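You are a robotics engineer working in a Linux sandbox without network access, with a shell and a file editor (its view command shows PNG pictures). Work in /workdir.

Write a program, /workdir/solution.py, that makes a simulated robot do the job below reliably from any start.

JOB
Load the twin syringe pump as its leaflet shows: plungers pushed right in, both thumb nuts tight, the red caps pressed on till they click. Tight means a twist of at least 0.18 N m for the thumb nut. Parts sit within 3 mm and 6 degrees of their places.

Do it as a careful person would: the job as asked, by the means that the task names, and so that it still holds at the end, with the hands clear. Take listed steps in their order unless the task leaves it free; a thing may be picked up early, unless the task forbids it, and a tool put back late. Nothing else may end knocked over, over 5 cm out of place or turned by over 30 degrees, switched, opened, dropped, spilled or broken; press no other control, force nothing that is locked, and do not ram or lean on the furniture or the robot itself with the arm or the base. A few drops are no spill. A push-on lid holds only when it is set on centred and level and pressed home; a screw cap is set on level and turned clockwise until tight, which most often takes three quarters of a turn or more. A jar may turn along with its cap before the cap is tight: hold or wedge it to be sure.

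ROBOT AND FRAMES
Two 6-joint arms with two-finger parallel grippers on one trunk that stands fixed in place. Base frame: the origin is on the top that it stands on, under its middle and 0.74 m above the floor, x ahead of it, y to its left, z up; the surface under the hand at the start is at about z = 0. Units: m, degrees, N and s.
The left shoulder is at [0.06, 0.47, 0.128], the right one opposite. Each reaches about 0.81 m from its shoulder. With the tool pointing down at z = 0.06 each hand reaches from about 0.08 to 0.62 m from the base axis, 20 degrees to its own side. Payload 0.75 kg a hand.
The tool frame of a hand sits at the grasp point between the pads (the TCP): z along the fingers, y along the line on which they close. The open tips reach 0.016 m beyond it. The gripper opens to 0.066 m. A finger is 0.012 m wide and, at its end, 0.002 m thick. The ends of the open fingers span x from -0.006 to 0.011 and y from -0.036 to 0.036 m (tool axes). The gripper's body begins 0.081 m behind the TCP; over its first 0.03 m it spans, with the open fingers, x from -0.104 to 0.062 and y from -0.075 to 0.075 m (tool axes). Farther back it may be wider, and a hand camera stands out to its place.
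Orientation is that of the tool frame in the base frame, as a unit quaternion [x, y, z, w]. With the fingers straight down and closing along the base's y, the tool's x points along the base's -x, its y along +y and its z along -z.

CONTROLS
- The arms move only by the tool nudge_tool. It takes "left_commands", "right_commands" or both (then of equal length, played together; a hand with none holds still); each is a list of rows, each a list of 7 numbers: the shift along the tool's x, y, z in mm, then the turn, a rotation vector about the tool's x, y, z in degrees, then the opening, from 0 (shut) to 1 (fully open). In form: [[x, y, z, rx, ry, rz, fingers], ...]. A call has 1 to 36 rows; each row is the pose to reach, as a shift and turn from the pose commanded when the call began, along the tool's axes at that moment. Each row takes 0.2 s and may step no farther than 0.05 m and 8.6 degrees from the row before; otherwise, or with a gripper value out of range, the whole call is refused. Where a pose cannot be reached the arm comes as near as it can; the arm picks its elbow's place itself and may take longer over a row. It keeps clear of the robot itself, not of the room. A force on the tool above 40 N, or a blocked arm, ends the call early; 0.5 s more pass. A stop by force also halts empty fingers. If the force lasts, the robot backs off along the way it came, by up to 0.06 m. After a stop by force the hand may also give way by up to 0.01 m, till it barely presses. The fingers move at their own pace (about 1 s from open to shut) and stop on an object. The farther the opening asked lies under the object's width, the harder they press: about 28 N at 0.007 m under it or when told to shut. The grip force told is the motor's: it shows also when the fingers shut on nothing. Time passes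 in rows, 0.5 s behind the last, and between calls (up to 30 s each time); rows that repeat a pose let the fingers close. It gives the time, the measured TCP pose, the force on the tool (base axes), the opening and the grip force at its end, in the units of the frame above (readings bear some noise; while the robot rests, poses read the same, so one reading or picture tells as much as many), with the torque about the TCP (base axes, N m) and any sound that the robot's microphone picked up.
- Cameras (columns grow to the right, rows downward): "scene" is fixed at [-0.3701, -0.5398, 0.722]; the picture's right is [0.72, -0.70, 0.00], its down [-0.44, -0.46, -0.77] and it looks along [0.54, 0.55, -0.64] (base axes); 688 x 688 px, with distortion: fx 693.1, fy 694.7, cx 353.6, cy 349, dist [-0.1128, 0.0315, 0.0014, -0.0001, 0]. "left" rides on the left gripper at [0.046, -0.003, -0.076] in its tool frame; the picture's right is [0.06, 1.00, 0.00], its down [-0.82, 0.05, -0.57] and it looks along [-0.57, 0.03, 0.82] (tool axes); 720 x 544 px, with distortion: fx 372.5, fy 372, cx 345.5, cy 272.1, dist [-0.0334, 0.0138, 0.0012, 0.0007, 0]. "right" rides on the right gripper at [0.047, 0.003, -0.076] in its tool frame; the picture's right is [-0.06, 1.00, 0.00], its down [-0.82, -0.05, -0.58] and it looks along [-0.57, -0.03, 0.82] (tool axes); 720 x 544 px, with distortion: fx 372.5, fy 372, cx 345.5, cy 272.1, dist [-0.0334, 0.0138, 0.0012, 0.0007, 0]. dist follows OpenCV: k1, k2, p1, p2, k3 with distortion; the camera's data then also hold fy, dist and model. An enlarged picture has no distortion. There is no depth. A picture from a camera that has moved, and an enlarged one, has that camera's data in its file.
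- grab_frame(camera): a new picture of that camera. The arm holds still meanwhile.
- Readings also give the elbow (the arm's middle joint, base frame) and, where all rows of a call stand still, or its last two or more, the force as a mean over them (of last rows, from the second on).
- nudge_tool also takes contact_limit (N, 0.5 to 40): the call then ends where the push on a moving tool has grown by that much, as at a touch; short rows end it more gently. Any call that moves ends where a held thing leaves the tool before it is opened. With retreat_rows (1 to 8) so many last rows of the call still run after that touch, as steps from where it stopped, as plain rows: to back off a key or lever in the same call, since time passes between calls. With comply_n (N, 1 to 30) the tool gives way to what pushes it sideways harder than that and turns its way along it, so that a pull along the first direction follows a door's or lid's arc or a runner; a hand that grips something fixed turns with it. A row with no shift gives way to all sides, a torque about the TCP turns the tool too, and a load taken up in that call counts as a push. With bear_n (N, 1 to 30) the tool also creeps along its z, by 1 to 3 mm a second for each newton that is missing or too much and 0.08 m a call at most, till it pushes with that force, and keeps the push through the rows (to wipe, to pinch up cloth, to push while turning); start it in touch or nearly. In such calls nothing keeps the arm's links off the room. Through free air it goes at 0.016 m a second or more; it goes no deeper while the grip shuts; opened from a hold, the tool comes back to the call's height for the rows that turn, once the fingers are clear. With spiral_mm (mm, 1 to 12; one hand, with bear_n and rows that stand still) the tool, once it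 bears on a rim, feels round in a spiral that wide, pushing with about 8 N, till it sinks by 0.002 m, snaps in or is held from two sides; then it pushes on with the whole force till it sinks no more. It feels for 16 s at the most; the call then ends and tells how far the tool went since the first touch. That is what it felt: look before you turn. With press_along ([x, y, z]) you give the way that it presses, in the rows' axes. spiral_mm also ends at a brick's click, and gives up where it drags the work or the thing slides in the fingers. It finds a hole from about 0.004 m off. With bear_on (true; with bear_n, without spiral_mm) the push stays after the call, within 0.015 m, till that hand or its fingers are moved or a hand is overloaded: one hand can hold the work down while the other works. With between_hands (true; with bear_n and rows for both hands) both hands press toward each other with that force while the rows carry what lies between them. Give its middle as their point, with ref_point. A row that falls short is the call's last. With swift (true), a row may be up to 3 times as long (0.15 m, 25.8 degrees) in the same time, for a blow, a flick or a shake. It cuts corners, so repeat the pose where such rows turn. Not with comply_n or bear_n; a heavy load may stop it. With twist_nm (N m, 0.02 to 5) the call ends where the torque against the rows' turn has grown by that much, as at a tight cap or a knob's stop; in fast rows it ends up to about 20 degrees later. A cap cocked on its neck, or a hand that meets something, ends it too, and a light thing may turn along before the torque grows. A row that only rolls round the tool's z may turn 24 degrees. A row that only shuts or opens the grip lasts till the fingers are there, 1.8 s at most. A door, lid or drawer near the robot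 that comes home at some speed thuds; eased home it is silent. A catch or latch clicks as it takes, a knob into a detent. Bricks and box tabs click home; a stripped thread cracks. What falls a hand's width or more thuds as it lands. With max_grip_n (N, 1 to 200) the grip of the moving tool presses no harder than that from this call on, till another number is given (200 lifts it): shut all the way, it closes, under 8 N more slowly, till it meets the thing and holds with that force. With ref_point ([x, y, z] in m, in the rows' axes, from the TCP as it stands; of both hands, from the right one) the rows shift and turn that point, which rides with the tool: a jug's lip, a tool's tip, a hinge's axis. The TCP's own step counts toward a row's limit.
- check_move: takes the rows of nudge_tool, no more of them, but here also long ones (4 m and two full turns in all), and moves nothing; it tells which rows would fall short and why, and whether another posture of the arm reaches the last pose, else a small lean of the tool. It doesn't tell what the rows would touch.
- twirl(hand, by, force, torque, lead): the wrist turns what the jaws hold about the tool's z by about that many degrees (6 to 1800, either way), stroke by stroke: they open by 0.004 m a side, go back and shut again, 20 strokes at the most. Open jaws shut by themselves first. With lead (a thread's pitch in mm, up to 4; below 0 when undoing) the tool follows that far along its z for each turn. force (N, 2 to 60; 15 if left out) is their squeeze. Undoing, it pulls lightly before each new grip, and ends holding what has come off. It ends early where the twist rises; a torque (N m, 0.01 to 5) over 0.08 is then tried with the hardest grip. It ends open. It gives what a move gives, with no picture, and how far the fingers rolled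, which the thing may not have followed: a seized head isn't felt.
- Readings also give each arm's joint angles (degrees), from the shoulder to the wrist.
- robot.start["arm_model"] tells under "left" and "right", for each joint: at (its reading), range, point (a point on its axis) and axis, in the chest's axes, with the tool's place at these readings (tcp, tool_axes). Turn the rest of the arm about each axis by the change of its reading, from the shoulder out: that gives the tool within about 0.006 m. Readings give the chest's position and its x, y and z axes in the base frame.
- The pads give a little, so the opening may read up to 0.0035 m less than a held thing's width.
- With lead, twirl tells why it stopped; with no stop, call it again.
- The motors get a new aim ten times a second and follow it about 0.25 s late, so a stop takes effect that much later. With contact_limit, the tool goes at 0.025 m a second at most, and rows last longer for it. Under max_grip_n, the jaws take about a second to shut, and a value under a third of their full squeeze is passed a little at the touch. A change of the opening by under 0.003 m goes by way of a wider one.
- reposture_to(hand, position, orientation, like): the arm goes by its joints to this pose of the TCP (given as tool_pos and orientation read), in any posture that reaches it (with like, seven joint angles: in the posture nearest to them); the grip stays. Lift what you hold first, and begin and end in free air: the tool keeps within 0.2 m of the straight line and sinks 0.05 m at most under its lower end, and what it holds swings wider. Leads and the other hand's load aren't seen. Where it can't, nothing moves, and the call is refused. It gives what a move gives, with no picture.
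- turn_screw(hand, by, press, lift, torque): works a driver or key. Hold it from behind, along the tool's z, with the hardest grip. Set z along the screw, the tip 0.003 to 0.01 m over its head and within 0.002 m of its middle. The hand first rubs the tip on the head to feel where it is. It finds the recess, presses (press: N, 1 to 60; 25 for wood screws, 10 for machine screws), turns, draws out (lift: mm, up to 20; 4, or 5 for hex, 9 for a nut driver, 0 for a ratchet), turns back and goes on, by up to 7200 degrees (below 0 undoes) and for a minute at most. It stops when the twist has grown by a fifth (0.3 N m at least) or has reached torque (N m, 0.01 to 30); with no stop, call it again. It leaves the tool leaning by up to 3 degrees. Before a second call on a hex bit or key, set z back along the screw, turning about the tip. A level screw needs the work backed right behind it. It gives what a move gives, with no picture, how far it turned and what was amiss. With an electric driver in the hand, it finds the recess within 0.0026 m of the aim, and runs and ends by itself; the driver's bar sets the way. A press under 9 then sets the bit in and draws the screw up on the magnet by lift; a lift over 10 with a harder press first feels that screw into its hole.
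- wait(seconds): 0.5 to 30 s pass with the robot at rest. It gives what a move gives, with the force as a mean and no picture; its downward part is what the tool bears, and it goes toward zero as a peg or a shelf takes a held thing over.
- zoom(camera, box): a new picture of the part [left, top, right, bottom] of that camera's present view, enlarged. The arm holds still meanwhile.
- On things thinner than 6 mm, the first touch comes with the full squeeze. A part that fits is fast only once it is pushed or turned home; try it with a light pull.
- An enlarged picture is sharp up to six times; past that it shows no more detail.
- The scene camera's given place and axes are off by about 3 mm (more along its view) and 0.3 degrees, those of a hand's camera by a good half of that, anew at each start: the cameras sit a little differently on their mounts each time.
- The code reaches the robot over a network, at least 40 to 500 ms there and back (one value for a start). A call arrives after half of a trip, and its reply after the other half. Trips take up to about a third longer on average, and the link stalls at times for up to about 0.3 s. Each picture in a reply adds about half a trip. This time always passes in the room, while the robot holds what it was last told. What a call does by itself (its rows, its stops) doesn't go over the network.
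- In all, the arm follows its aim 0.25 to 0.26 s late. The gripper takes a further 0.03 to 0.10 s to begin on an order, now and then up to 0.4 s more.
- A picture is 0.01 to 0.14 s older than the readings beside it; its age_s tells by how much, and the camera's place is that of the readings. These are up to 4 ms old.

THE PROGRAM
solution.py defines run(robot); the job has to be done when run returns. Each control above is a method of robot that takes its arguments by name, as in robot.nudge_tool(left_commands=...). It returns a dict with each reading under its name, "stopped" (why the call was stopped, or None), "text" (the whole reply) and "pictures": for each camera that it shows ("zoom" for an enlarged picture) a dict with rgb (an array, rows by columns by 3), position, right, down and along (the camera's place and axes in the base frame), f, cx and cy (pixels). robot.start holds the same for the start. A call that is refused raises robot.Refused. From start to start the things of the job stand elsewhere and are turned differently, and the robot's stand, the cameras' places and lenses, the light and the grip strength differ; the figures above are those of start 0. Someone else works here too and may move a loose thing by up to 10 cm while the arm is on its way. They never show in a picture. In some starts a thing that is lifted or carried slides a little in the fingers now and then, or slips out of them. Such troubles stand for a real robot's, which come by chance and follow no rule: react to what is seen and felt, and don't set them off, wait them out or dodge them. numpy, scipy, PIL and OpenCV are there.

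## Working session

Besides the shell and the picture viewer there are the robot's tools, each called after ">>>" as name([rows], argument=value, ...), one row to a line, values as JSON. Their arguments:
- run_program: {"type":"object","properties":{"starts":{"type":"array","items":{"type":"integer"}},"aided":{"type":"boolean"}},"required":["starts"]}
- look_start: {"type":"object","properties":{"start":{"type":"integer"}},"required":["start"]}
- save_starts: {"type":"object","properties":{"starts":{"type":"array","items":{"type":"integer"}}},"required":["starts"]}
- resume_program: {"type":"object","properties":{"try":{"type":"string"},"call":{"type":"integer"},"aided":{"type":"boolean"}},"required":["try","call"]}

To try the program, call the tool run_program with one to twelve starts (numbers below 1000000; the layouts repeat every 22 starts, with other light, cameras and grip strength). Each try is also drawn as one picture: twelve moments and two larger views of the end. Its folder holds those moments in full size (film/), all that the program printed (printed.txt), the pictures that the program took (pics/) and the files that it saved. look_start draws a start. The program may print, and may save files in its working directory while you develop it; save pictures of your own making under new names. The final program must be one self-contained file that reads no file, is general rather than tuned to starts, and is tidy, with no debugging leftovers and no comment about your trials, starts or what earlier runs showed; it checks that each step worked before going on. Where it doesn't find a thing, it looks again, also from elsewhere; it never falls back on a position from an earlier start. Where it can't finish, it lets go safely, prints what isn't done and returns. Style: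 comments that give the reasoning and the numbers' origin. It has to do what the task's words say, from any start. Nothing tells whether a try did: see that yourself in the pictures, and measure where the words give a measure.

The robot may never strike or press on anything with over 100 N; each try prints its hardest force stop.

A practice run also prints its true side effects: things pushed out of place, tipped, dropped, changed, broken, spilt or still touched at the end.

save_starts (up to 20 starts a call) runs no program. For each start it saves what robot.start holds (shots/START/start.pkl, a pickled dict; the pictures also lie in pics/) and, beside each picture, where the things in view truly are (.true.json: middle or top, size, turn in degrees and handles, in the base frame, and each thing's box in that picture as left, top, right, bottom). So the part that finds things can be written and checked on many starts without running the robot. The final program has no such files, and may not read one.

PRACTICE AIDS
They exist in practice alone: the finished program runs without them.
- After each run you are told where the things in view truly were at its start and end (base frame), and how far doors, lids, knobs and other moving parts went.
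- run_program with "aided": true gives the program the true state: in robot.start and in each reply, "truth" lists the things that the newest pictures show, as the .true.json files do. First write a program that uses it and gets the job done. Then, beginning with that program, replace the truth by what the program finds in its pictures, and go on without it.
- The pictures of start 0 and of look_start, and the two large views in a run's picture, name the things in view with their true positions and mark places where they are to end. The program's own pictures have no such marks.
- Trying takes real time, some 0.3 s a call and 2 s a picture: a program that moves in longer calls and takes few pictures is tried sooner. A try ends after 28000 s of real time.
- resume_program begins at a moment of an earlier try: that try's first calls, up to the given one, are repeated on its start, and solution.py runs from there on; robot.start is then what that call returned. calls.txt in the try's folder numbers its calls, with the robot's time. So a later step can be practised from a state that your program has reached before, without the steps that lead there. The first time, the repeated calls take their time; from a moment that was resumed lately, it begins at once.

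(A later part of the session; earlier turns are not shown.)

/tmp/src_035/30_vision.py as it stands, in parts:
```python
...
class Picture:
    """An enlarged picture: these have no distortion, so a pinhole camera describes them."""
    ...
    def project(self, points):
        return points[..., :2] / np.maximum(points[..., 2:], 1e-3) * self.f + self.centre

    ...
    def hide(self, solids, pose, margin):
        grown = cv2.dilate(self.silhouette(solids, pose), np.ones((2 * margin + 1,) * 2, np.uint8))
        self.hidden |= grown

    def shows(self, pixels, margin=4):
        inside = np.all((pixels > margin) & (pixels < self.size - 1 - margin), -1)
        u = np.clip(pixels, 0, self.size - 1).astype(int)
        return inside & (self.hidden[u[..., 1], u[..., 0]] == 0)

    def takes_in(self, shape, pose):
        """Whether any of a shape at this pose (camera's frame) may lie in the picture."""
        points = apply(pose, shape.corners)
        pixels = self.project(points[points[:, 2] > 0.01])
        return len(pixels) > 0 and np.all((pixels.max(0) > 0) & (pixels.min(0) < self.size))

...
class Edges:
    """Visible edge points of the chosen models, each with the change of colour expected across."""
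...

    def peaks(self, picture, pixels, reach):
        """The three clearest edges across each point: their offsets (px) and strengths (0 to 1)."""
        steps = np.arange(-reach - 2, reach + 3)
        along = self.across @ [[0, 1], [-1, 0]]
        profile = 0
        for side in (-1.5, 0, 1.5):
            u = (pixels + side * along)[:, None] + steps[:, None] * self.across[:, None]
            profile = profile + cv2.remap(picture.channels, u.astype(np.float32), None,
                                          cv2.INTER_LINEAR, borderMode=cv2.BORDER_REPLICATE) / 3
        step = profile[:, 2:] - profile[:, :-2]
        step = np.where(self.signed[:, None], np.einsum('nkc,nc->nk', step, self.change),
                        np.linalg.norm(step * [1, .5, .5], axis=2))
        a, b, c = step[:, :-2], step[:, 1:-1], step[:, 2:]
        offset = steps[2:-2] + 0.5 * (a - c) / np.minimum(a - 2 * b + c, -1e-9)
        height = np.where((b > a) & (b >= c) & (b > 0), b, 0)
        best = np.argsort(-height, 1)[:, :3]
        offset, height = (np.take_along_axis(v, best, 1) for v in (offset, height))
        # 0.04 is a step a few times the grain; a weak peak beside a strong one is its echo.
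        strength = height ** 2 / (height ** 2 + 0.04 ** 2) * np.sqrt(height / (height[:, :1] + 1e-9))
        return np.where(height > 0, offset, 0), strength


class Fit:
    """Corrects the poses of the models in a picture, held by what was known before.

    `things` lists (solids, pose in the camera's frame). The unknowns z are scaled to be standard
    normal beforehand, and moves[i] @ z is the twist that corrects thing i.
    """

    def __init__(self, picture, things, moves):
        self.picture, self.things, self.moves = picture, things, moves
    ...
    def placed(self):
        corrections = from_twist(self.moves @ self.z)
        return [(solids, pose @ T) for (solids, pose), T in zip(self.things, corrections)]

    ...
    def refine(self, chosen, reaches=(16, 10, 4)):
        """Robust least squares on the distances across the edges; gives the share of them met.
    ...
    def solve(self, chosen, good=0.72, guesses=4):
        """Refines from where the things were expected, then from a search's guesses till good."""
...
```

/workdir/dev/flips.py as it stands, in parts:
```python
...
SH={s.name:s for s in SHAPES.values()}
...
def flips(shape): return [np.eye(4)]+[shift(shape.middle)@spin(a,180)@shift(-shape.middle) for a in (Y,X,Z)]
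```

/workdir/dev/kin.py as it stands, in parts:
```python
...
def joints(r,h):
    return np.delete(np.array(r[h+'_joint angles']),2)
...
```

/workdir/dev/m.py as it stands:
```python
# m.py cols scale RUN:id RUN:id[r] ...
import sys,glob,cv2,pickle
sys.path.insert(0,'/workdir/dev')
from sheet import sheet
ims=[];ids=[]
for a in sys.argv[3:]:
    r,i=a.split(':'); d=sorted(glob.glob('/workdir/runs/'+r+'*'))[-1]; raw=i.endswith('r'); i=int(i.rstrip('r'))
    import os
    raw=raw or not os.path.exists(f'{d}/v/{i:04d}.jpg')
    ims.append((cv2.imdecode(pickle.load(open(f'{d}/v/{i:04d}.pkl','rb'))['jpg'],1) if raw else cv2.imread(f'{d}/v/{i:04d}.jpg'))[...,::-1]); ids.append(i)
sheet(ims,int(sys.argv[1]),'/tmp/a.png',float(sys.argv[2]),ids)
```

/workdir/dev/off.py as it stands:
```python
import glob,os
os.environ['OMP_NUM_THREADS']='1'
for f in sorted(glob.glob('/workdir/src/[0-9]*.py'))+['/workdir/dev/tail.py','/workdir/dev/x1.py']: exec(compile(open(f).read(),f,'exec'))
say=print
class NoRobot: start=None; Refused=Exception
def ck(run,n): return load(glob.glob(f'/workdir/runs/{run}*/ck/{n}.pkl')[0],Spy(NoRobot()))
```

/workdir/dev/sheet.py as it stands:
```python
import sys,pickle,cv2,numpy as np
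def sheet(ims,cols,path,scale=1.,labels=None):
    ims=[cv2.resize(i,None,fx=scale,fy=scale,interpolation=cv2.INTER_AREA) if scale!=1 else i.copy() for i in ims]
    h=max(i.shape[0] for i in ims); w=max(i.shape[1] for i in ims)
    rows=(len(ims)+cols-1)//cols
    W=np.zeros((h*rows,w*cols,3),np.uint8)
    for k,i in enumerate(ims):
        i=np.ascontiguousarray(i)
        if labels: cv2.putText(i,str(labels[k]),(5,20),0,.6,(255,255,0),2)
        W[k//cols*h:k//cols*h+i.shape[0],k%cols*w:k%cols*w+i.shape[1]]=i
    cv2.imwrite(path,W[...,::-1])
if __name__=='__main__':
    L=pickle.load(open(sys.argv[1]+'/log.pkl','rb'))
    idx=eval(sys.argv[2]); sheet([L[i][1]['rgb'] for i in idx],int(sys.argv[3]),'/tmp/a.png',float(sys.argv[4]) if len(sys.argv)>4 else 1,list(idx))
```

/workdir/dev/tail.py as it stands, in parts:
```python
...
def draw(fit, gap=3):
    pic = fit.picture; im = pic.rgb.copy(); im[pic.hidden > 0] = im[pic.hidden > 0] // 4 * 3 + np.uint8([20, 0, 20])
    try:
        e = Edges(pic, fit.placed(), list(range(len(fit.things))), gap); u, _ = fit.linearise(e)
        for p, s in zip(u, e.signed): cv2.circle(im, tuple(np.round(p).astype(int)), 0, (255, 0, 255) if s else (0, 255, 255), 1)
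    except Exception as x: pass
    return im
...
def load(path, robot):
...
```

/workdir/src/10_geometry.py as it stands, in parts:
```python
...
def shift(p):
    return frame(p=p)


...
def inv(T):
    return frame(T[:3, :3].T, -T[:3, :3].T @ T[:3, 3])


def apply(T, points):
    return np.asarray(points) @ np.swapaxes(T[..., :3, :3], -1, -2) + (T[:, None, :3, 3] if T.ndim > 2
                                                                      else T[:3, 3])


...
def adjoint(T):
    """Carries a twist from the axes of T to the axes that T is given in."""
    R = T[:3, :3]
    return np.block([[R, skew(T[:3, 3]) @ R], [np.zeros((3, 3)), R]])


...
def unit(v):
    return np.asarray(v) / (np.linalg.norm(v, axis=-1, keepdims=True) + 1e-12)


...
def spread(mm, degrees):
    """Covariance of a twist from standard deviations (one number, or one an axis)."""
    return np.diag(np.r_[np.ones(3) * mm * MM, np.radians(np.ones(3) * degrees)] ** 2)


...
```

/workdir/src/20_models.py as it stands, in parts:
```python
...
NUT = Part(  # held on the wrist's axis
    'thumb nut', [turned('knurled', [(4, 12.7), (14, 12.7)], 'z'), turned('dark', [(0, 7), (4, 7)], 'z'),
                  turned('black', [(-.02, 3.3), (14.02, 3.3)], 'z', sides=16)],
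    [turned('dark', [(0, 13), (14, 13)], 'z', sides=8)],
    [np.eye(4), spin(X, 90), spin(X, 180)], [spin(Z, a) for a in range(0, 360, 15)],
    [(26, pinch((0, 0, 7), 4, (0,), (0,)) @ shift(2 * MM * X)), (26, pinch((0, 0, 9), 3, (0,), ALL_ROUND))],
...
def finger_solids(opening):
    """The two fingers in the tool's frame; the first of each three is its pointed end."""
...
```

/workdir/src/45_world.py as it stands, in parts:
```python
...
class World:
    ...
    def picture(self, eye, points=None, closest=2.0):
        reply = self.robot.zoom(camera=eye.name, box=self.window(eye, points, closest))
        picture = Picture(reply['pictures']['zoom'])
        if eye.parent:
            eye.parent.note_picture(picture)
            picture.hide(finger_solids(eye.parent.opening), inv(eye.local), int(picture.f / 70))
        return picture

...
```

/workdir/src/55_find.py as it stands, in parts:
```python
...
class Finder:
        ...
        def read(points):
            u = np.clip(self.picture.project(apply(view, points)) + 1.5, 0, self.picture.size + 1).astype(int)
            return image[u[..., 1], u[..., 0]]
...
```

View /tmp/a.png

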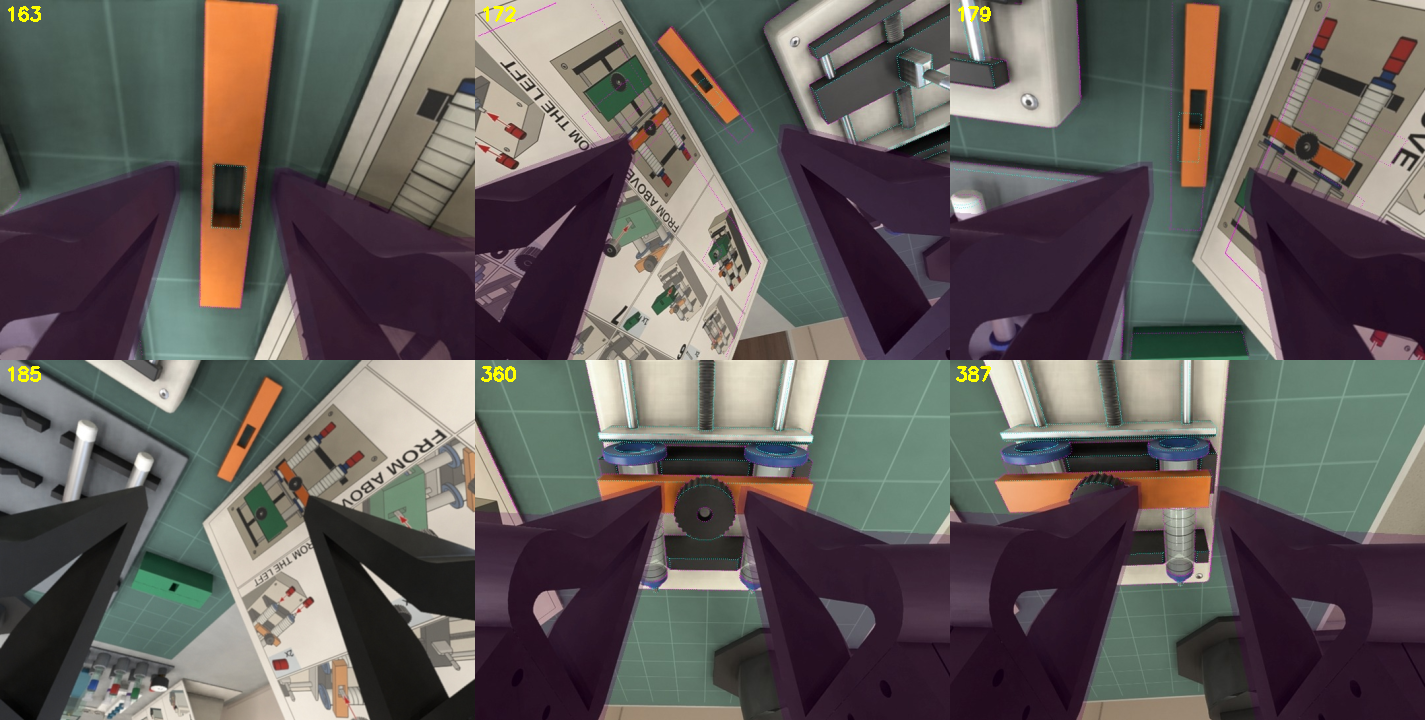

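```bash
cd /workdir && awk -F'[][]' '$2>=467' runs/036_start3/log.txt | grep -v "ground\|guess thumb" | cut -c1-190 | head -60; echo; awk -F'[][]' '$2>=143 && $2<=153' runs/036_start0/log.txt | cut -c1-150;  awk -F'[][]' '$2>=727 && $2<=760' runs/036_start1/log.txt | grep -v "push l" | cut -c1-150
```

```text
[467] look scene board 0.86/393 cam [-0.  -0.5 -0.2 -0.  -0.  -0. ] 0.1s
[467]    guess pump colour 0.67 support 0.78/205 [193.2 109.6  57.5] -3
[467]    guess pump colour 0.52 support 0.43/218 [183.8 -23.9  57.5] 178
[467]    guess pump colour 0.51 support 0.40/215 [234.5 101.7  57.5] -14
[467]    guess pump colour 0.49 support 0.40/207 [209.9 114.4  57.5] 170
[467]    guess pump colour 0.43 support 0.39/228 [190.3  97.2  57.5] 21
[467]    guess pump colour 0.43 support 0.26/229 [178.  105.4  57.5] -28
[470] look left pump 0.90/312 board 0.89/192 cam [ 0.6 -0.1  0.2 -0.  -0.1  0.1] 0.3s
[470] look left thumb 0.86/29 cam [-1.3 -0.6 -0.5 -0.   0.1 -0.1] 0.3s
[473] look left pump 0.90/365 board 0.77/62 thumb 0.80/46 cam [ 0.2 -0.2  0.2 -0.1 -0.1  0. ] 0.4s
[476] look left pump 0.89/372 board 0.83/36 thumb 0.81/58 cam [ 0.1 -0.4  0.1 -0.1  0.   0.1] 0.3s
[481] look left pump 0.89/321 board 0.87/35 thumb 0.78/66 cam [-0.3  0.3 -0.1  0.   0.   0. ] 0.3s
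[486] look left pump 0.73/239 thumb 0.80/53 cam [-0.2 -0.1  0.5 -0.2 -0.4  0. ] 0.7s
[486] stroke -6.088558889499032 0.3568215419385401
[495] STOPPED nudge_tool stopped in row 1 (left hand): the held thing left the tool; the commanded pose is now the measured one
[507] 0.11506877315881044 [0.0, 0.0, 0.25, 0.04, 0.01, -0.03, -0.21, 0.05, 0.0, -0.01, 0.03, -0.02, 0.04, 0.09, 0.13, 0.14, 0.04, 0.0, 0.02]
[512] look left pump 0.52/314 thumb 0.68/35 cam [-2.8 -6.8 -5.1  0.7 -0.2 -0. ] 1.0s
[512] stroke -4.907510344329729 0.6056959520508515
[522] STOPPED nudge_tool stopped in row 2 (left hand): the held thing left the tool; the commanded pose is now the measured one
[534] 0.11995069351561073 [0.0, 0.0, 0.19, 0.08, 0.1, 0.17, 0.03, -0.23, 0.0, 0.03, -0.01, -0.01, -0.0, 0.06, 0.14, 0.23, 0.17, 0.18, 0.1, 0.12]
[539] look left pump 0.42/239 thumb 0.18/27 | pump 0.42/241 cam [0. 0. 0. 0. 0. 0.] 1.6s
[539] TROUBLE the picture does not show the thumb nut and the pump as expected
[539] CHECKPOINT seat 3 thumb nut
[542] look scene pump 0.26/167 board 0.88/265 | board 0.88/265 cam [ 0.  -0.2 -0.1 -0.  -0.   0. ] 0.6s
[545] look left board 0.81/253 cam [ 1.3 -0.4 -0.5  0.1 -0.1  0.2] 0.1s
[545]    guess pump colour 0.30 support 0.20/327 [189.1 116.5  57.5] 16
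[545]    guess pump colour 0.30 support 0.15/100 [ 139.3 -336.1   57.5] -146
[545]    guess pump colour 0.30 support 0.47/297 [192.    2.4  57.5] -175
[545]    guess pump colour 0.28 support 0.20/259 [220.1  48.6  57.5] -99
[545]    guess pump colour 0.28 support 0.17/307 [278.3 109.2  57.5] -75
[545]    guess pump colour 0.27 support 0.18/311 [151.3  76.6  57.5] 113
[547] look scene board 0.87/383 cam [-0.1 -0.4 -0.1 -0.   0.  -0. ] 0.1s
[547]    guess pump colour 0.58 support 0.79/193 [191.2 135.8  57.5] -3
[547]    guess pump colour 0.47 support 0.37/216 [182.1   1.2  57.5] 179
[547]    guess pump colour 0.46 support 0.76/190 [215.2 123.1  57.5] -20
[547]    guess pump colour 0.42 support 0.48/169 [196.2 144.7  57.5] 176
[547]    guess pump colour 0.38 support 0.21/208 [157.9  10.4  57.5] 162
[547]    guess pump colour 0.37 support 0.39/206 [180.5 123.9  57.5] 23
[550] look left pump 0.90/279 board 0.81/219 cam [ 0.2 -0.5  0.1 -0.1  0.  -0. ] 0.2s
[550] look left thumb 0.27/27 cam [0. 0. 0. 0. 0. 0.] 0.2s
[553] look left pump 0.86/346 board 0.81/222 cam [ 0.   0.1 -0.3  0.  -0.1  0.1] 0.3s
[555] look scene pump 0.78/196 board 0.87/383 cam [ 0.  -0.2 -0.1 -0.  -0.   0. ] 0.2s
[556] look scene pump 0.78/219 board 0.86/348 cam [ 0.   0.1  0.   0.  -0.   0. ] 0.2s
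[559] look left pump 0.96/37 board 0.00/0 | pump 0.96/37 cam [-0.  -0.1 -0.   0.1 -0.1  0.1] 0.1s
[559] look left thumb 0.14/36 cam [0. 0. 0. 0. 0. 0.] 0.2s
[562] look left pump 0.90/75 board 0.00/0 | pump 0.90/76 cam [ 0.5  0.1  1.  -0.1  0.1  0.1] 0.2s
[564] look scene pump 0.77/196 board 0.87/383 cam [-0.  -0.1 -0.1 -0.   0.  -0. ] 0.2s
[565] look scene pump 0.78/220 board 0.86/348 cam [ 0.   0.1 -0.   0.  -0.   0. ] 0.2s
[568] look right board 0.90/99 cam [ 0.7  0.7 -0.1 -0.  -0.2  0. ] 0.1s
[571] look right pump 0.88/27 board 0.89/210 cam [-1.4 -1.  -0.9  0.   0.  -0. ] 0.2s
[574] look right pump 0.91/63 board 0.87/234 cam [-0.1 -0.2 -0.2 -0.   0.   0.1] 0.2s
[577] look right pump 0.77/154 board 0.88/318 cam [-1.1 -0.8 -1.1 -0.   0.2  0. ] 0.2s
[580] look right pump 0.90/191 board 0.86/104 cam [ 0.8 -0.4  0.4 -0.   0.   0.1] 0.2s
[583] look right pump 0.70/207 board 0.86/336 cam [-0.  -0.2 -0.8 -0.   0.   0. ] 0.2s
[587] look left pump 0.89/221 board 0.81/125 cam [ 0.  -0.3 -0.7  0.1 -0.   0.2] 0.2s
[590] look left pump 0.72/218 board 0.81/177 cam [ 0.8 -0.4  0.  -0.1 -0.   0. ] 0.2s
[593] look left pump 0.90/155 cam [ 0.2 -0.2 -0.2  0.1  0.1  0.2] 0.1s
[596] look left pump 0.81/173 board 0.82/25 cam [-0.3 -0.5  0.2 -0.2 -0.   0. ] 0.2s
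[596] TROUBLE not found: thumb nut
[597] END

[143] look right pump 0.96/28 board 0.00/0 clamp 0.96/127 | pump 0.96/28 clamp 0.96/127 cam [ 1.3  2.7 -0.4 -0.5 -0.2  0.2] 0.2s
[146]    push left 13.8 borne 0.5 [ 0.2 -0.5  0. ] [ 0.   0.1 -0.1] F [ 2.8  7.4 11.9]
[147]    push left 13.8 borne 2.7 [ 0.3 -0.2  0. ] [ 0.  -0.1 -0.1] F [ 2.4  6.1 13.3]
[148]    push left 13.7 borne 4.6 [ 0.4 -0.   0. ] [ 0.1 -0.3 -0.1] F [ 0.8  4.4 15.6]
[149]    push left 13.5 borne 6.0 [0.8 0.7 0. ] [ 0.2 -0.4 -0.1] F [-3.5 -6.5 13.8]
[153]    ground clamp bar [-0.1  0.4] 5.7
[153] look right pump 0.96/25 board 0.00/0 clamp 0.98/128 | pump 0.96/25 clamp 0.98/128 cam [-0.5 -1.7  2.2  0.2  0.1  0.1] 0.2s
[153] plan clamp bar cost 0.3 left grip 16 gape 0.017 lay [0] False
[727] look left pump 0.89/146 board 0.85/95 cap 0.92/38 cam [-1.6  0.3  0.2 -0.   0.4 -0.3] 0.3s
[727]   == released cap -1.396572546401898 1.8327217527078508 ['snap']
[727] CHECKPOINT seat 9 cap
[727] plan cap cost 6.1 left grip 20 gape 0.017 lay [0] False
[731]    ground cap [-0.8 -8.9] 0.3
[731] look left board 0.85/150 cap 0.88/58 cam [ 4.9 -0.4 -0.5 -0.1  0.4  0.1] 0.8s
[739]    ground cap [ -0.5 -11.6] 0.1
[739] look left board 0.83/173 cap 0.87/60 cam [ 1.8 -0.6  0.2  0.  -0.1 -0. ] 0.1s
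[747]    ground cap [-0.4  4.7] 0.3
[747] look left board 0.84/155 cap 0.83/59 cam [ 1.5 -0.7 -0.1  0.   0.   0. ] 0.1s
[755] TROUBLE the fingers have not closed on the cap
[755] CHECKPOINT seat 9 cap
[760] look scene pump 0.71/161 board 0.84/315 cam [-1.8  0.3  0.8  0.   0.   0.2] 0.6s
```

```bash
cd /workdir && cat dev/flips.py; grep -h "look" runs/03[3-6]*/log.txt | grep -o "thumb [01]\.[0-9]*/[0-9]*" | awk -F'[ /]' '$3>8{printf "%.1f\n",int($2*10)/10}' | sort | uniq -c; for n in barre plung clamp yoke cap; do echo $n; grep -h "look" runs/03[3-6]*/log.txt | grep -o "$n [01]\.[0-9]*/[0-9]*" | awk -F'[ /]' '$3>8{printf "%.1f\n",int($2*10)/10}' | sort | uniq -c | tr '\n' ' '; echo; done; awk '/^--- 74[7-9] /,/^--- 756 /' runs/036_start1/replies.txt | grep -E "^---|left_(tool_pos|force|joint|opening)" | paste - - - - - | cut -c1-220; python dev/m.py 3 0.66 036_start1:731 036_start1:739 036_start1:747
```

```text
exec(open('/workdir/dev/off.py').read())
SH={s.name:s for s in SHAPES.values()}
def pictures(runs,name,every=1):
    for fn in [f for r in runs for f in sorted(glob.glob(f'/workdir/runs/{r}*/v/*.pkl'))][::every]:
        d=pickle.load(open(fn,'rb'))
        for k,(n,T,_,seen,par) in enumerate(d['things']):
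            if n!=name or not seen or d['eye']=='scene': continue
            p=Picture(dict(d['shot'],rgb=cv2.imdecode(d['jpg'],1)[...,::-1]))
            p.hide(finger_solids(d['opening']),inv(d['mount']),int(p.f/70))
            others=[(SH[t[0]].solids,t[1]) for j,t in enumerate(d['things']) if j!=k and p.takes_in(SH[t[0]],t[1])]
            yield fn.split('/')[-3]+':'+fn[-8:-4],p,T,others,par,d
def flips(shape): return [np.eye(4)]+[shift(shape.middle)@spin(a,180)@shift(-shape.middle) for a in (Y,X,Z)]
      7 0.0
      2 0.1
      1 0.2
      5 0.4
     16 0.5
     90 0.6
    365 0.7
    131 0.8
      3 0.9
barre
      1 0.5       8 0.6      72 0.7     289 0.8      23 0.9 
plung
      5 0.6      28 0.7     125 0.8      28 0.9 
clamp
      7 0.0       3 0.3       1 0.4       3 0.5       1 0.7      10 0.8     266 0.9 
yoke
      1 0.5       6 0.6     150 0.7     126 0.8      79 0.9 
cap
      2 0.1       5 0.2       4 0.3       2 0.4       1 0.7      80 0.8     111 0.9 
--- 747 zoom {'camera': 'left', 'box': [64, 0, 618, 418]}	--- 748 nudge_tool {}	left_tool_pos: [0.0668, -0.2212, 0.0457]	left_force: [1.3, 7.4, 9.3]	left_opening: 0.0294
left_joint angles: [91.5, 51.3, 0.0, 52.8, -12.3, 36.3, 4.2]	--- 749 nudge_tool {}	left_tool_pos: [0.0665, -0.2216, 0.0454]	left_force: [1.4, 7.3, 7.8]	left_opening: 0.0293
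left_joint angles: [91.4, 51.3, 0.0, 52.8, -11.7, 36.0, 3.7]	--- 750 nudge_tool {}	left_tool_pos: [0.0666, -0.2216, 0.0452]	left_force: [2.2, -3.4, 9.0]	left_opening: 0.0293
left_joint angles: [91.3, 51.3, 0.0, 52.7, -10.6, 36.0, 2.6]	--- 751 nudge_tool {}	left_tool_pos: [0.0659, -0.2211, 0.0452]	left_force: [2.2, 1.6, 9.0]	left_opening: 0.0291
left_joint angles: [91.3, 51.4, 0.0, 52.4, -10.6, 36.6, 2.3]	--- 752 nudge_tool {}	left_tool_pos: [0.0659, -0.2209, 0.0451]	left_force: [2.2, -11.1, 10.3]	left_opening: 0.0291
left_joint angles: [91.3, 51.4, 0.0, 52.4, -10.3, 36.7, 2.3]	--- 753 nudge_tool {}	left_tool_pos: [0.0544, -0.2152, 0.0395]	left_force: [0.1, -4.1, 2.0]	left_opening: 0.0297
left_joint angles: [92.6, 51.0, 0.0, 53.7, -12.1, 37.1, 4.1]	--- 754 nudge_tool {}	left_tool_pos: [0.0508, -0.2174, 0.0383]	left_force: [-0.4, 20.4, 5.8]	left_opening: 0.0296
left_joint angles: [92.9, 51.4, 0.0, 53.4, -12.5, 36.6, 4.7]	--- 755 nudge_tool {'max_grip_n': 200}	left_tool_pos: [0.0491, -0.2198, 0.0399]	left_force: [-1.3, 8.7, 6.8]	left_opening: 0.0
left_joint angles: [93.0, 51.6, 0.0, 53.1, -12.2, 36.0, 4.7]	--- 756 nudge_tool {'max_grip_n': 200}			
```

View /tmp/a.png

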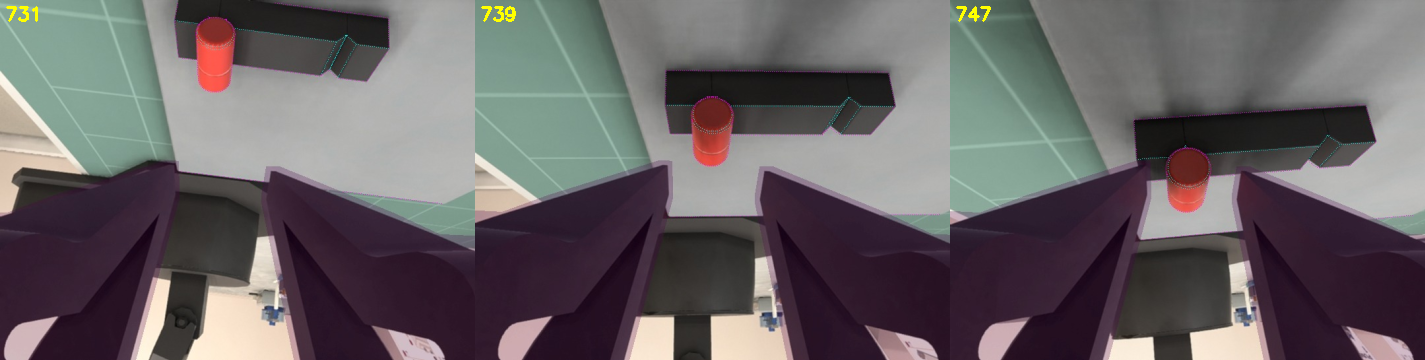

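```bash
cd /workdir && awk '/^--- 753 /,/^--- 755 /' runs/036_start1/replies.txt | grep -v "^right\|^chest" | cut -c1-260; python - <<'E'
import pickle,numpy as np
np.set_printoptions(precision=2,suppress=True,linewidth=170)
f=open('/workdir/runs/036_start1/joints.pkl','rb')
while True:
    try: d=pickle.load(f)
    except EOFError: break
    if 730<=d['call']<=755: print(d['call'],len(d['aims']),'aim',d['aims'][-1],'q',d['q'],'lag',d['aims'][-1]-d['q'])
E
```

```text
--- 753 nudge_tool {}
time_s: 1434.2
left_tool_pos: [0.0544, -0.2152, 0.0395]
left_orientation: [0.698, 0.632, -0.185, 0.281]
left_force: [0.1, -4.1, 2.0]
left_ft_torque: [-0.16, -0.07, -0.08]
left_opening: 0.0297
left_finger_force: 0.1
left_joint angles: [92.6, 51.0, 0.0, 53.7, -12.1, 37.1, 4.1]
left_elbow: [0.0469, 0.2008, 0.2672]
left joints allow a turn about the tool's z of: [180.0, -170.0]
--- 754 nudge_tool {}
time_s: 1435.5
left_tool_pos: [0.0508, -0.2174, 0.0383]
left_orientation: [0.696, 0.632, -0.188, 0.284]
left_force: [-0.4, 20.4, 5.8]
left_ft_torque: [0.27, -0.06, 0.15]
left_opening: 0.0296
left_finger_force: 0.0
left_joint angles: [92.9, 51.4, 0.0, 53.4, -12.5, 36.6, 4.7]
left_elbow: [0.0445, 0.2011, 0.2681]
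left joints allow a turn about the tool's z of: [180.0, -170.0]
--- 755 nudge_tool {'max_grip_n': 200}
730 2 aim [-87.58  45.93  49.07  -7.69  41.95   6.34] q [-87.24  47.34  50.89  -6.54  41.43   6.6 ] lag [-0.35 -1.41 -1.82 -1.15  0.52 -0.26]
732 5 aim [-90.67  49.88  50.75   4.3   39.    -0.34] q [-90.53  50.4   51.28   5.92  38.97  -0.53] lag [-0.14 -0.52 -0.54 -1.63  0.03  0.19]
733 1 aim [-89.85  47.73  51.08   3.88  38.88   0.47] q [-90.06  49.96  51.67   5.92  38.82  -0.5 ] lag [ 0.21 -2.23 -0.59 -2.04  0.06  0.96]
734 1 aim [-90.41  47.46  50.31   3.68  39.05   0.54] q [-90.1   49.65  51.69   5.29  38.84  -0.08] lag [-0.32 -2.19 -1.38 -1.61  0.21  0.62]
735 5 aim [-90.54  47.45  50.31   2.94  38.79   1.04] q [-90.24  49.6   51.42   4.56  38.94   0.19] lag [-0.3  -2.14 -1.11 -1.62 -0.14  0.85]
736 5 aim [-90.55  49.06  50.91   3.19  39.     1.15] q [-90.28  49.58  51.5    4.63  38.84   0.54] lag [-0.27 -0.53 -0.59 -1.44  0.16  0.6 ]
737 5 aim [-90.38  49.15  50.99   3.43  39.07   0.83] q [-90.3   49.65  51.94   4.6   38.69   0.68] lag [-0.08 -0.5  -0.94 -1.17  0.38  0.15]
738 5 aim [-90.16  47.98  50.69   3.78  38.7    0.63] q [-90.26  49.71  51.74   5.02  38.87   0.77] lag [ 0.1  -1.73 -1.05 -1.24 -0.17 -0.14]
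740 4 aim [-92.24  50.65  52.87  13.69  35.81  -5.87] q [-91.85  51.35  52.61  14.55  36.25  -5.48] lag [-0.39 -0.7   0.25 -0.86 -0.44 -0.39]
741 1 aim [-92.53  48.97  53.68  14.28  35.58  -6.35] q [-92.01  50.61  54.14  15.58  35.31  -6.63] lag [-0.51 -1.64 -0.45 -1.3   0.27  0.28]
742 5 aim [-92.59  49.94  54.44  13.8   35.09  -6.01] q [-92.06  50.4   54.68  15.92  34.75  -6.91] lag [-0.53 -0.46 -0.23 -2.12  0.34  0.9 ]
743 5 aim [-92.63  50.12  54.98  13.35  34.48  -5.71] q [-91.93  50.33  54.86  15.28  34.5   -6.61] lag [-0.7  -0.21  0.13 -1.93 -0.02  0.9 ]
744 1 aim [-92.83  50.9   52.92  13.07  36.22  -5.07] q [-91.93  50.72  53.8   14.83  35.74  -5.84] lag [-0.91  0.18 -0.88 -1.76  0.48  0.77]
745 5 aim [-92.89  51.06  53.94  12.48  35.7   -4.8 ] q [-91.86  50.78  53.77  14.35  35.48  -5.6 ] lag [-1.03  0.28  0.16 -1.87  0.22  0.8 ]
746 5 aim [-92.96  51.18  54.04  12.13  35.67  -4.49] q [-91.81  50.72  53.91  14.12  35.28  -5.27] lag [-1.15  0.46  0.13 -1.99  0.38  0.78]
748 1 aim [-92.06  51.52  52.68  10.23  36.27  -3.35] q [-91.53  51.1   52.96  12.33  36.17  -4.2 ] lag [-0.53  0.42 -0.28 -2.1   0.11  0.85]
749 5 aim [-92.47  51.58  52.99   9.63  36.62  -2.98] q [-91.42  51.17  52.89  11.59  36.03  -3.67] lag [-1.05  0.41  0.1  -1.97  0.59  0.69]
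750 5 aim [-92.56  51.6   53.03   9.13  36.99  -2.44] q [-91.25  51.09  53.1   10.68  35.71  -2.72] lag [-1.32  0.52 -0.07 -1.55  1.28  0.28]
751 5 aim [-92.67  51.62  53.1    8.67  37.39  -1.67] q [-91.34  51.24  52.58  10.67  36.58  -2.36] lag [-1.33  0.37  0.52 -2.    0.81  0.69]
752 5 aim [-92.72  51.66  53.14   8.53  37.76  -1.99] q [-91.26  51.21  52.63  10.21  36.57  -2.27] lag [-1.46  0.45  0.51 -1.68  1.19  0.28]
753 1 aim [-93.16  49.77  53.83  10.85  36.93  -4.21] q [-92.56  50.83  53.99  11.96  37.01  -3.95] lag [-0.61 -1.06 -0.15 -1.11 -0.09 -0.26]
754 2 aim [-92.31  51.2   52.87  11.42  35.86  -4.74] q [-92.93  51.27  53.6   12.56  36.55  -4.9 ] lag [ 0.62 -0.07 -0.73 -1.14 -0.69  0.15]
755 2 aim [-92.31  51.2   52.87  11.42  35.86  -4.74] q [-92.99  51.37  53.41  12.36  35.85  -4.82] lag [ 0.68 -0.16 -0.54 -0.94  0.01  0.07]
```

```bash
cd /workdir && grep -n -A14 "^def strain" /tmp/src_035/50_plan.py; grep -h "plan" runs/03[3456]*/log.txt | awk '{$1=""; print}' | sed 's/\[.*//' | cut -c1-60 | sort | awk '{k=$2; if($3!="cost") k=k" "$3; c=($3=="cost")?$4:$5; a[k]=a[k]" "c} END{for(k in a) print k":"a[k]}'
```

```text
88:def strain(arm, tools):
89-    """What speaks against each tool pose: a lean, a stretched or folded arm, a twisted wrist."""
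90-    cost = np.full(tools.shape[:-2], np.inf)
91-    down = (tools[..., 2, 2] < -0.45) & (np.abs(tools[..., 2, 1]) < 0.66)
92-    if down.any():
93-        T = tools[down]
94-        q = arm.angles_for(T)
95-        terms = [np.degrees(np.arccos(np.minimum(-T[:, 2, 2], 1))) / 30, np.degrees(np.arcsin(T[:, 2, 1])) / 8,
96-                 np.maximum(65 - q[:, 2], 0) / 18, np.maximum(q[:, 2] - 150, 0) / 12,
97-                 np.maximum(45 - q[:, 4], 0) / 20, q[:, 5] / 130]
98-        cost[down] = np.where(np.all((q > LOWEST + 4) & (q < HIGHEST - 4), 1), np.square(terms).sum(0), np.inf)
99-    return cost
100-
101-
102-def stances(arm, room, tools, opening, approach):
yoke: 0.2 0.4 1.0 1.1 1.1 1.1 1.1 1.1 1.2 1.3 1.7 10.5 3.7 4.9 8.9
plunger take:      
barrel: 0.0 0.1 0.6 0.6 0.7 0.7 0.7 0.9 0.9 0.9 1.0 1.0 1.1 1.1 1.3 1.3
cap: 0.4 0.4 0.5 0.8 1.0 1.5 4.6 5.0 5.1 5.2 5.5 6.1
clamp bar: 0.2 0.3 0.5 0.7 0.7 1.0 1.1 1.2 1.5 1.6 12.2 3.5 4.4 4.4 4.8 4.9 5.1 5.2 5.8 7.9                  
thumb nut: 0.0 0.0 0.1 0.1 0.1 0.1 0.1 0.3 0.3 0.4 0.7 1.0 3.2 3.3 3.4 3.4 3.4 3.5 4.0 4.1 4.1 4.5                              
plunger: 1.5 1.5 2.0 2.1 2.3 2.7 3.7 4.1 4.2
cap take:    
barrel take:          
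yoke take:    
```

```bash
cd /workdir && cat > dev/bench.py <<'E'
# bench: refit a thing alone from perturbed starts, report support and error against the recorded pose
exec(open('/workdir/dev/flips.py').read())
from sheet import sheet
def cases(runs,name,every=1,cond=lambda d,t:True):
    for fn in [f for r in runs for f in sorted(glob.glob(f'/workdir/runs/{r}*/v/*.pkl'))][::every]:
        d=pickle.load(open(fn,'rb'))
        if d['eye']=='scene': continue
        p=None
        for k,t in enumerate(d['things']):
            n,T,b,seen,par=t
            if n!=name or b is None or not cond(d,t): continue
            c=apply(T,SH[n].middle)
            if not .03<c[2]<.25: continue
            if p is None:
                p=Picture(dict(d['shot'],rgb=cv2.imdecode(d['jpg'],1)[...,::-1])); p.hide(finger_solids(d['opening']),inv(d['mount']),int(p.f/70))
            if not p.shows(p.project(c),20): continue
            others=[(SH[u[0]].solids,u[1]) for j,u in enumerate(d['things']) if j!=k and p.takes_in(SH[u[0]],u[1])]
            yield fn.split('/')[-3]+':'+fn[-8:-4],p,T,others,t,d
def refit(p,shape,T,others,sd=(2.5,1.5),solve=True):
    own=adjoint(shift(shape.middle))
    f=Fit(p,[(shape.solids,T)]+others,np.array([own@np.sqrt(spread(*sd))]+[np.zeros((6,6))]*len(others)))
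    f.solve([0]) if solve else f.refine([0],(4,))
    return f
def crop(f,shape,size=200):
    im=draw(f,4); c=f.picture.project(apply(f.placed()[0][1],shape.middle)); r=int(max(np.ptp(f.picture.project(apply(f.placed()[0][1],shape.corners)),axis=0).max()*.7,30))
    return cv2.resize(cv2.getRectSubPix(im,(2*r,2*r),tuple(map(float,c))),(size,size),interpolation=cv2.INTER_CUBIC)
E
cat > /tmp/b1.py <<'E'
exec(open('/workdir/dev/bench.py').read())
C=[c for c in cases(['036_start6','036_start3','035','034'],'thumb nut',1,lambda d,t:t[4] is None and (d['cam']@t[1])[2,3]<.005)]
C=[c for c in C if np.linalg.norm(apply(c[2],NUT.middle))<.2]
print(len(C))
pickle.dump([(c[0],c[1].__dict__,c[2],[(u[0],u[1]) for u in c[5]['things'] if u is not c[4] and c[1].takes_in(SH[u[0]],u[1])],c[4][3]) for c in C],open('/tmp/nuts.pkl','wb'))
ims=[];ids=[]
for tag,p,T,others,t,d in C:
    f=refit(p,NUT,T,others); ims.append(crop(f,NUT,150)); ids.append('%s %.2f'%(tag[2]+tag[9:],f.support[0]))
sheet(ims[:90],10,'/tmp/a.png',1,ids[:90])
E
time python /tmp/b1.py; cat dev/sheet.py
```

```text
59
import sys,pickle,cv2,numpy as np
def sheet(ims,cols,path,scale=1.,labels=None):
    ims=[cv2.resize(i,None,fx=scale,fy=scale,interpolation=cv2.INTER_AREA) if scale!=1 else i.copy() for i in ims]
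    h=max(i.shape[0] for i in ims); w=max(i.shape[1] for i in ims)
    rows=(len(ims)+cols-1)//cols
    W=np.zeros((h*rows,w*cols,3),np.uint8)
    for k,i in enumerate(ims):
        i=np.ascontiguousarray(i)
        if labels: cv2.putText(i,str(labels[k]),(5,20),0,.6,(255,255,0),2)
        W[k//cols*h:k//cols*h+i.shape[0],k%cols*w:k%cols*w+i.shape[1]]=i
    cv2.imwrite(path,W[...,::-1])
if __name__=='__main__':
    L=pickle.load(open(sys.argv[1]+'/log.pkl','rb'))
    idx=eval(sys.argv[2]); sheet([L[i][1]['rgb'] for i in idx],int(sys.argv[3]),'/tmp/a.png',float(sys.argv[4]) if len(sys.argv)>4 else 1,list(idx))
real	0m30.403s
user	0m25.279s
sys	0m3.024s
```

View /tmp/a.png

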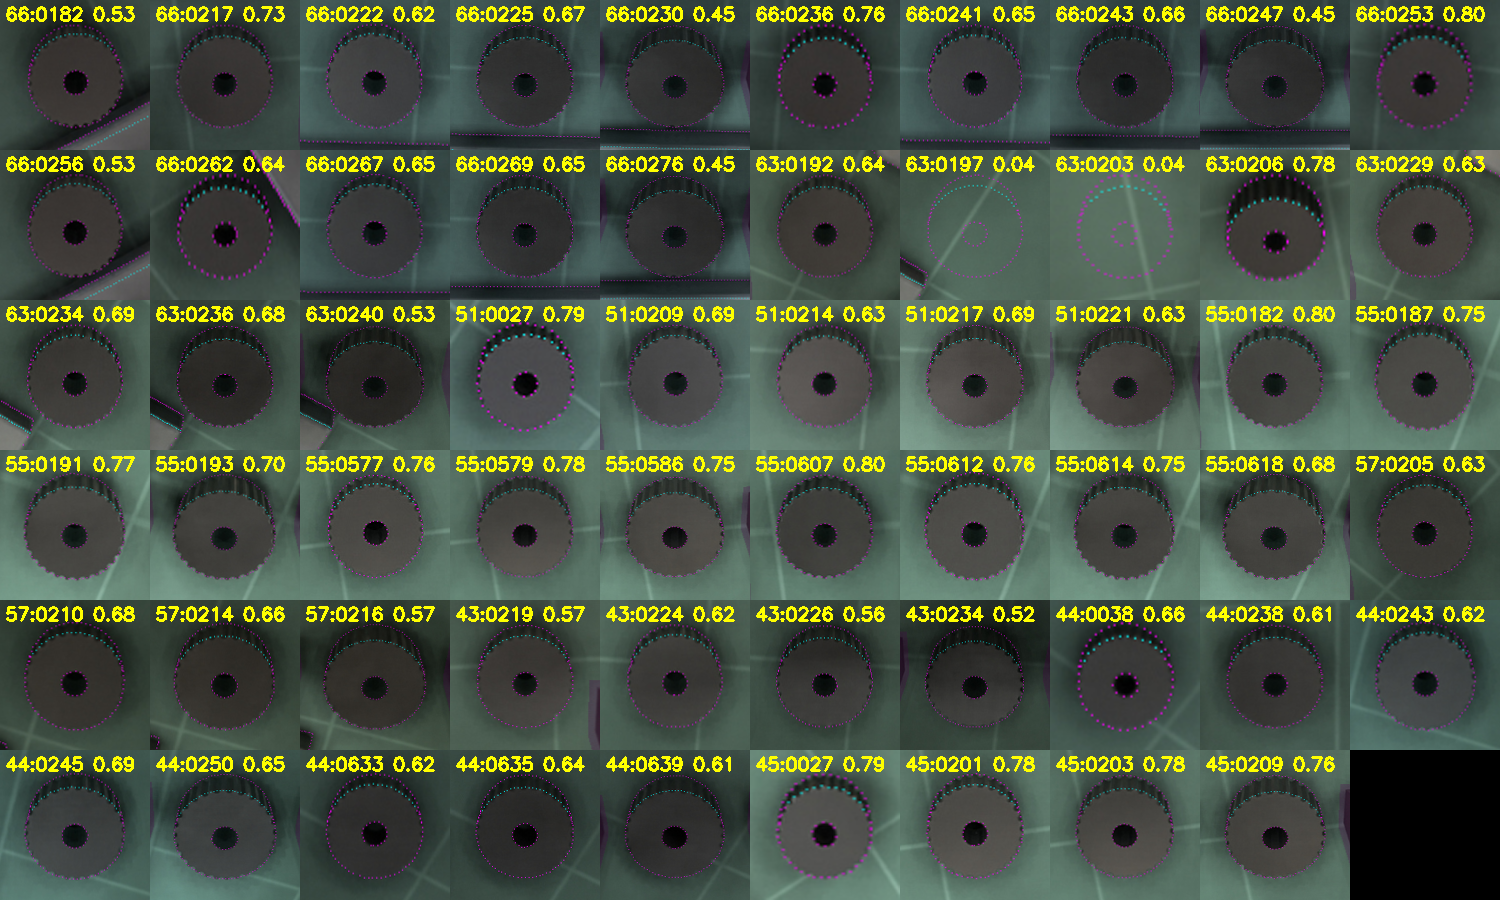

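```bash
cd /workdir && cp -r src /tmp/src_036 && cat > /tmp/b2.py <<'E'
exec(open('/workdir/dev/bench.py').read())
import inspect,textwrap
src=open('/workdir/src/30_vision.py').read()
a=src.index('    def peaks'); b=src.index('class Fit')
base=textwrap.dedent(src[a:b])
def variant(k):
    s=base
    if k>=1: s=s.replace("0.04 ** 2)","(0.012 + 0.055 * profile[:, 2:-2, 0][:,len(profile[0])//2-5:len(profile[0])//2+2].mean(1,keepdims=True)) ** 2)")
    if k>=2: s=s.replace("np.einsum('nkc,nc->nk', step, self.change)","np.maximum(np.einsum('nkc,nc->nk', step, self.change), np.einsum('nkc,nc->nk', step, unit(self.change*[0,1,1])*(np.linalg.norm(self.change[:,1:],axis=1,keepdims=True)>.5)))")
    ns={}; exec(s,globals(),ns); Edges.peaks=ns['peaks']
rng=np.random.default_rng(0)
sets={'thumb nut':[c for c in cases(['036_start6','036_start3','034'],'thumb nut',1,lambda d,t:t[4] is None and (d['cam']@t[1])[2,3]<.005 and np.linalg.norm(t[1][:3,3])<.17) if c[0][-4:] not in ('0197','0203')][:36]}
for n in ('barrel','plunger','clamp bar','yoke','cap'): sets[n]=list(cases(['035','036'],n,23,lambda d,t:t[3]))[:10]
for n,C in sets.items():
    offs=[rng.uniform(0,6.28) for c in C]
    for k in range(3):
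        variant(k); good=[];bad=[]
        for (tag,p,T,others,t,d),a in zip(C,offs):
            good.append(refit(p,SH[n],T,others,solve=False).support[0])
            W=d['cam']@T; W=inv(d['cam'])@shift([.035*np.cos(a),.035*np.sin(a),0])@W
            f=refit(p,SH[n],W,others)
            if f.count[0]>15: bad.append(f.support[0])
        print(n,k,'good %.2f %.2f %.2f'%tuple(np.percentile(good,[0,20,50])),'bad %.2f %.2f %.2f'%tuple(np.percentile(bad,[50,80,100])),flush=True)
E
time python /tmp/b2.py
```

```text
thumb nut 0 good 0.26 0.53 0.63 bad 0.10 0.15 0.17
thumb nut 1 good 0.31 0.70 0.75 bad 0.12 0.17 0.26
thumb nut 2 good 0.36 0.73 0.77 bad 0.13 0.17 0.26
barrel 0 good 0.77 0.78 0.83 bad 0.20 0.41 0.60
barrel 1 good 0.79 0.81 0.83 bad 0.20 0.35 0.44
barrel 2 good 0.79 0.82 0.84 bad 0.21 0.42 0.48
plunger 0 good 0.68 0.76 0.78 bad 0.23 0.37 0.46
plunger 1 good 0.69 0.75 0.80 bad 0.24 0.32 0.41
plunger 2 good 0.68 0.75 0.80 bad 0.24 0.33 0.42
clamp bar 0 good 0.82 0.88 0.97 bad 0.24 0.41 0.52
clamp bar 1 good 0.82 0.88 0.97 bad 0.23 0.38 0.48
clamp bar 2 good 0.82 0.88 0.97 bad 0.23 0.38 0.48
yoke 0 good 0.72 0.73 0.75 bad 0.23 0.34 0.44
yoke 1 good 0.74 0.75 0.77 bad 0.29 0.44 0.48
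yoke 2 good 0.77 0.77 0.79 bad 0.31 0.46 0.49
cap 0 good 0.84 0.86 0.88 bad 0.13 0.14 0.15
cap 1 good 0.86 0.87 0.89 bad 0.15 0.17 0.19
cap 2 good 0.86 0.87 0.89 bad 0.16 0.18 0.20
real	1m21.140s
user	1m18.004s
sys	0m3.596s
```

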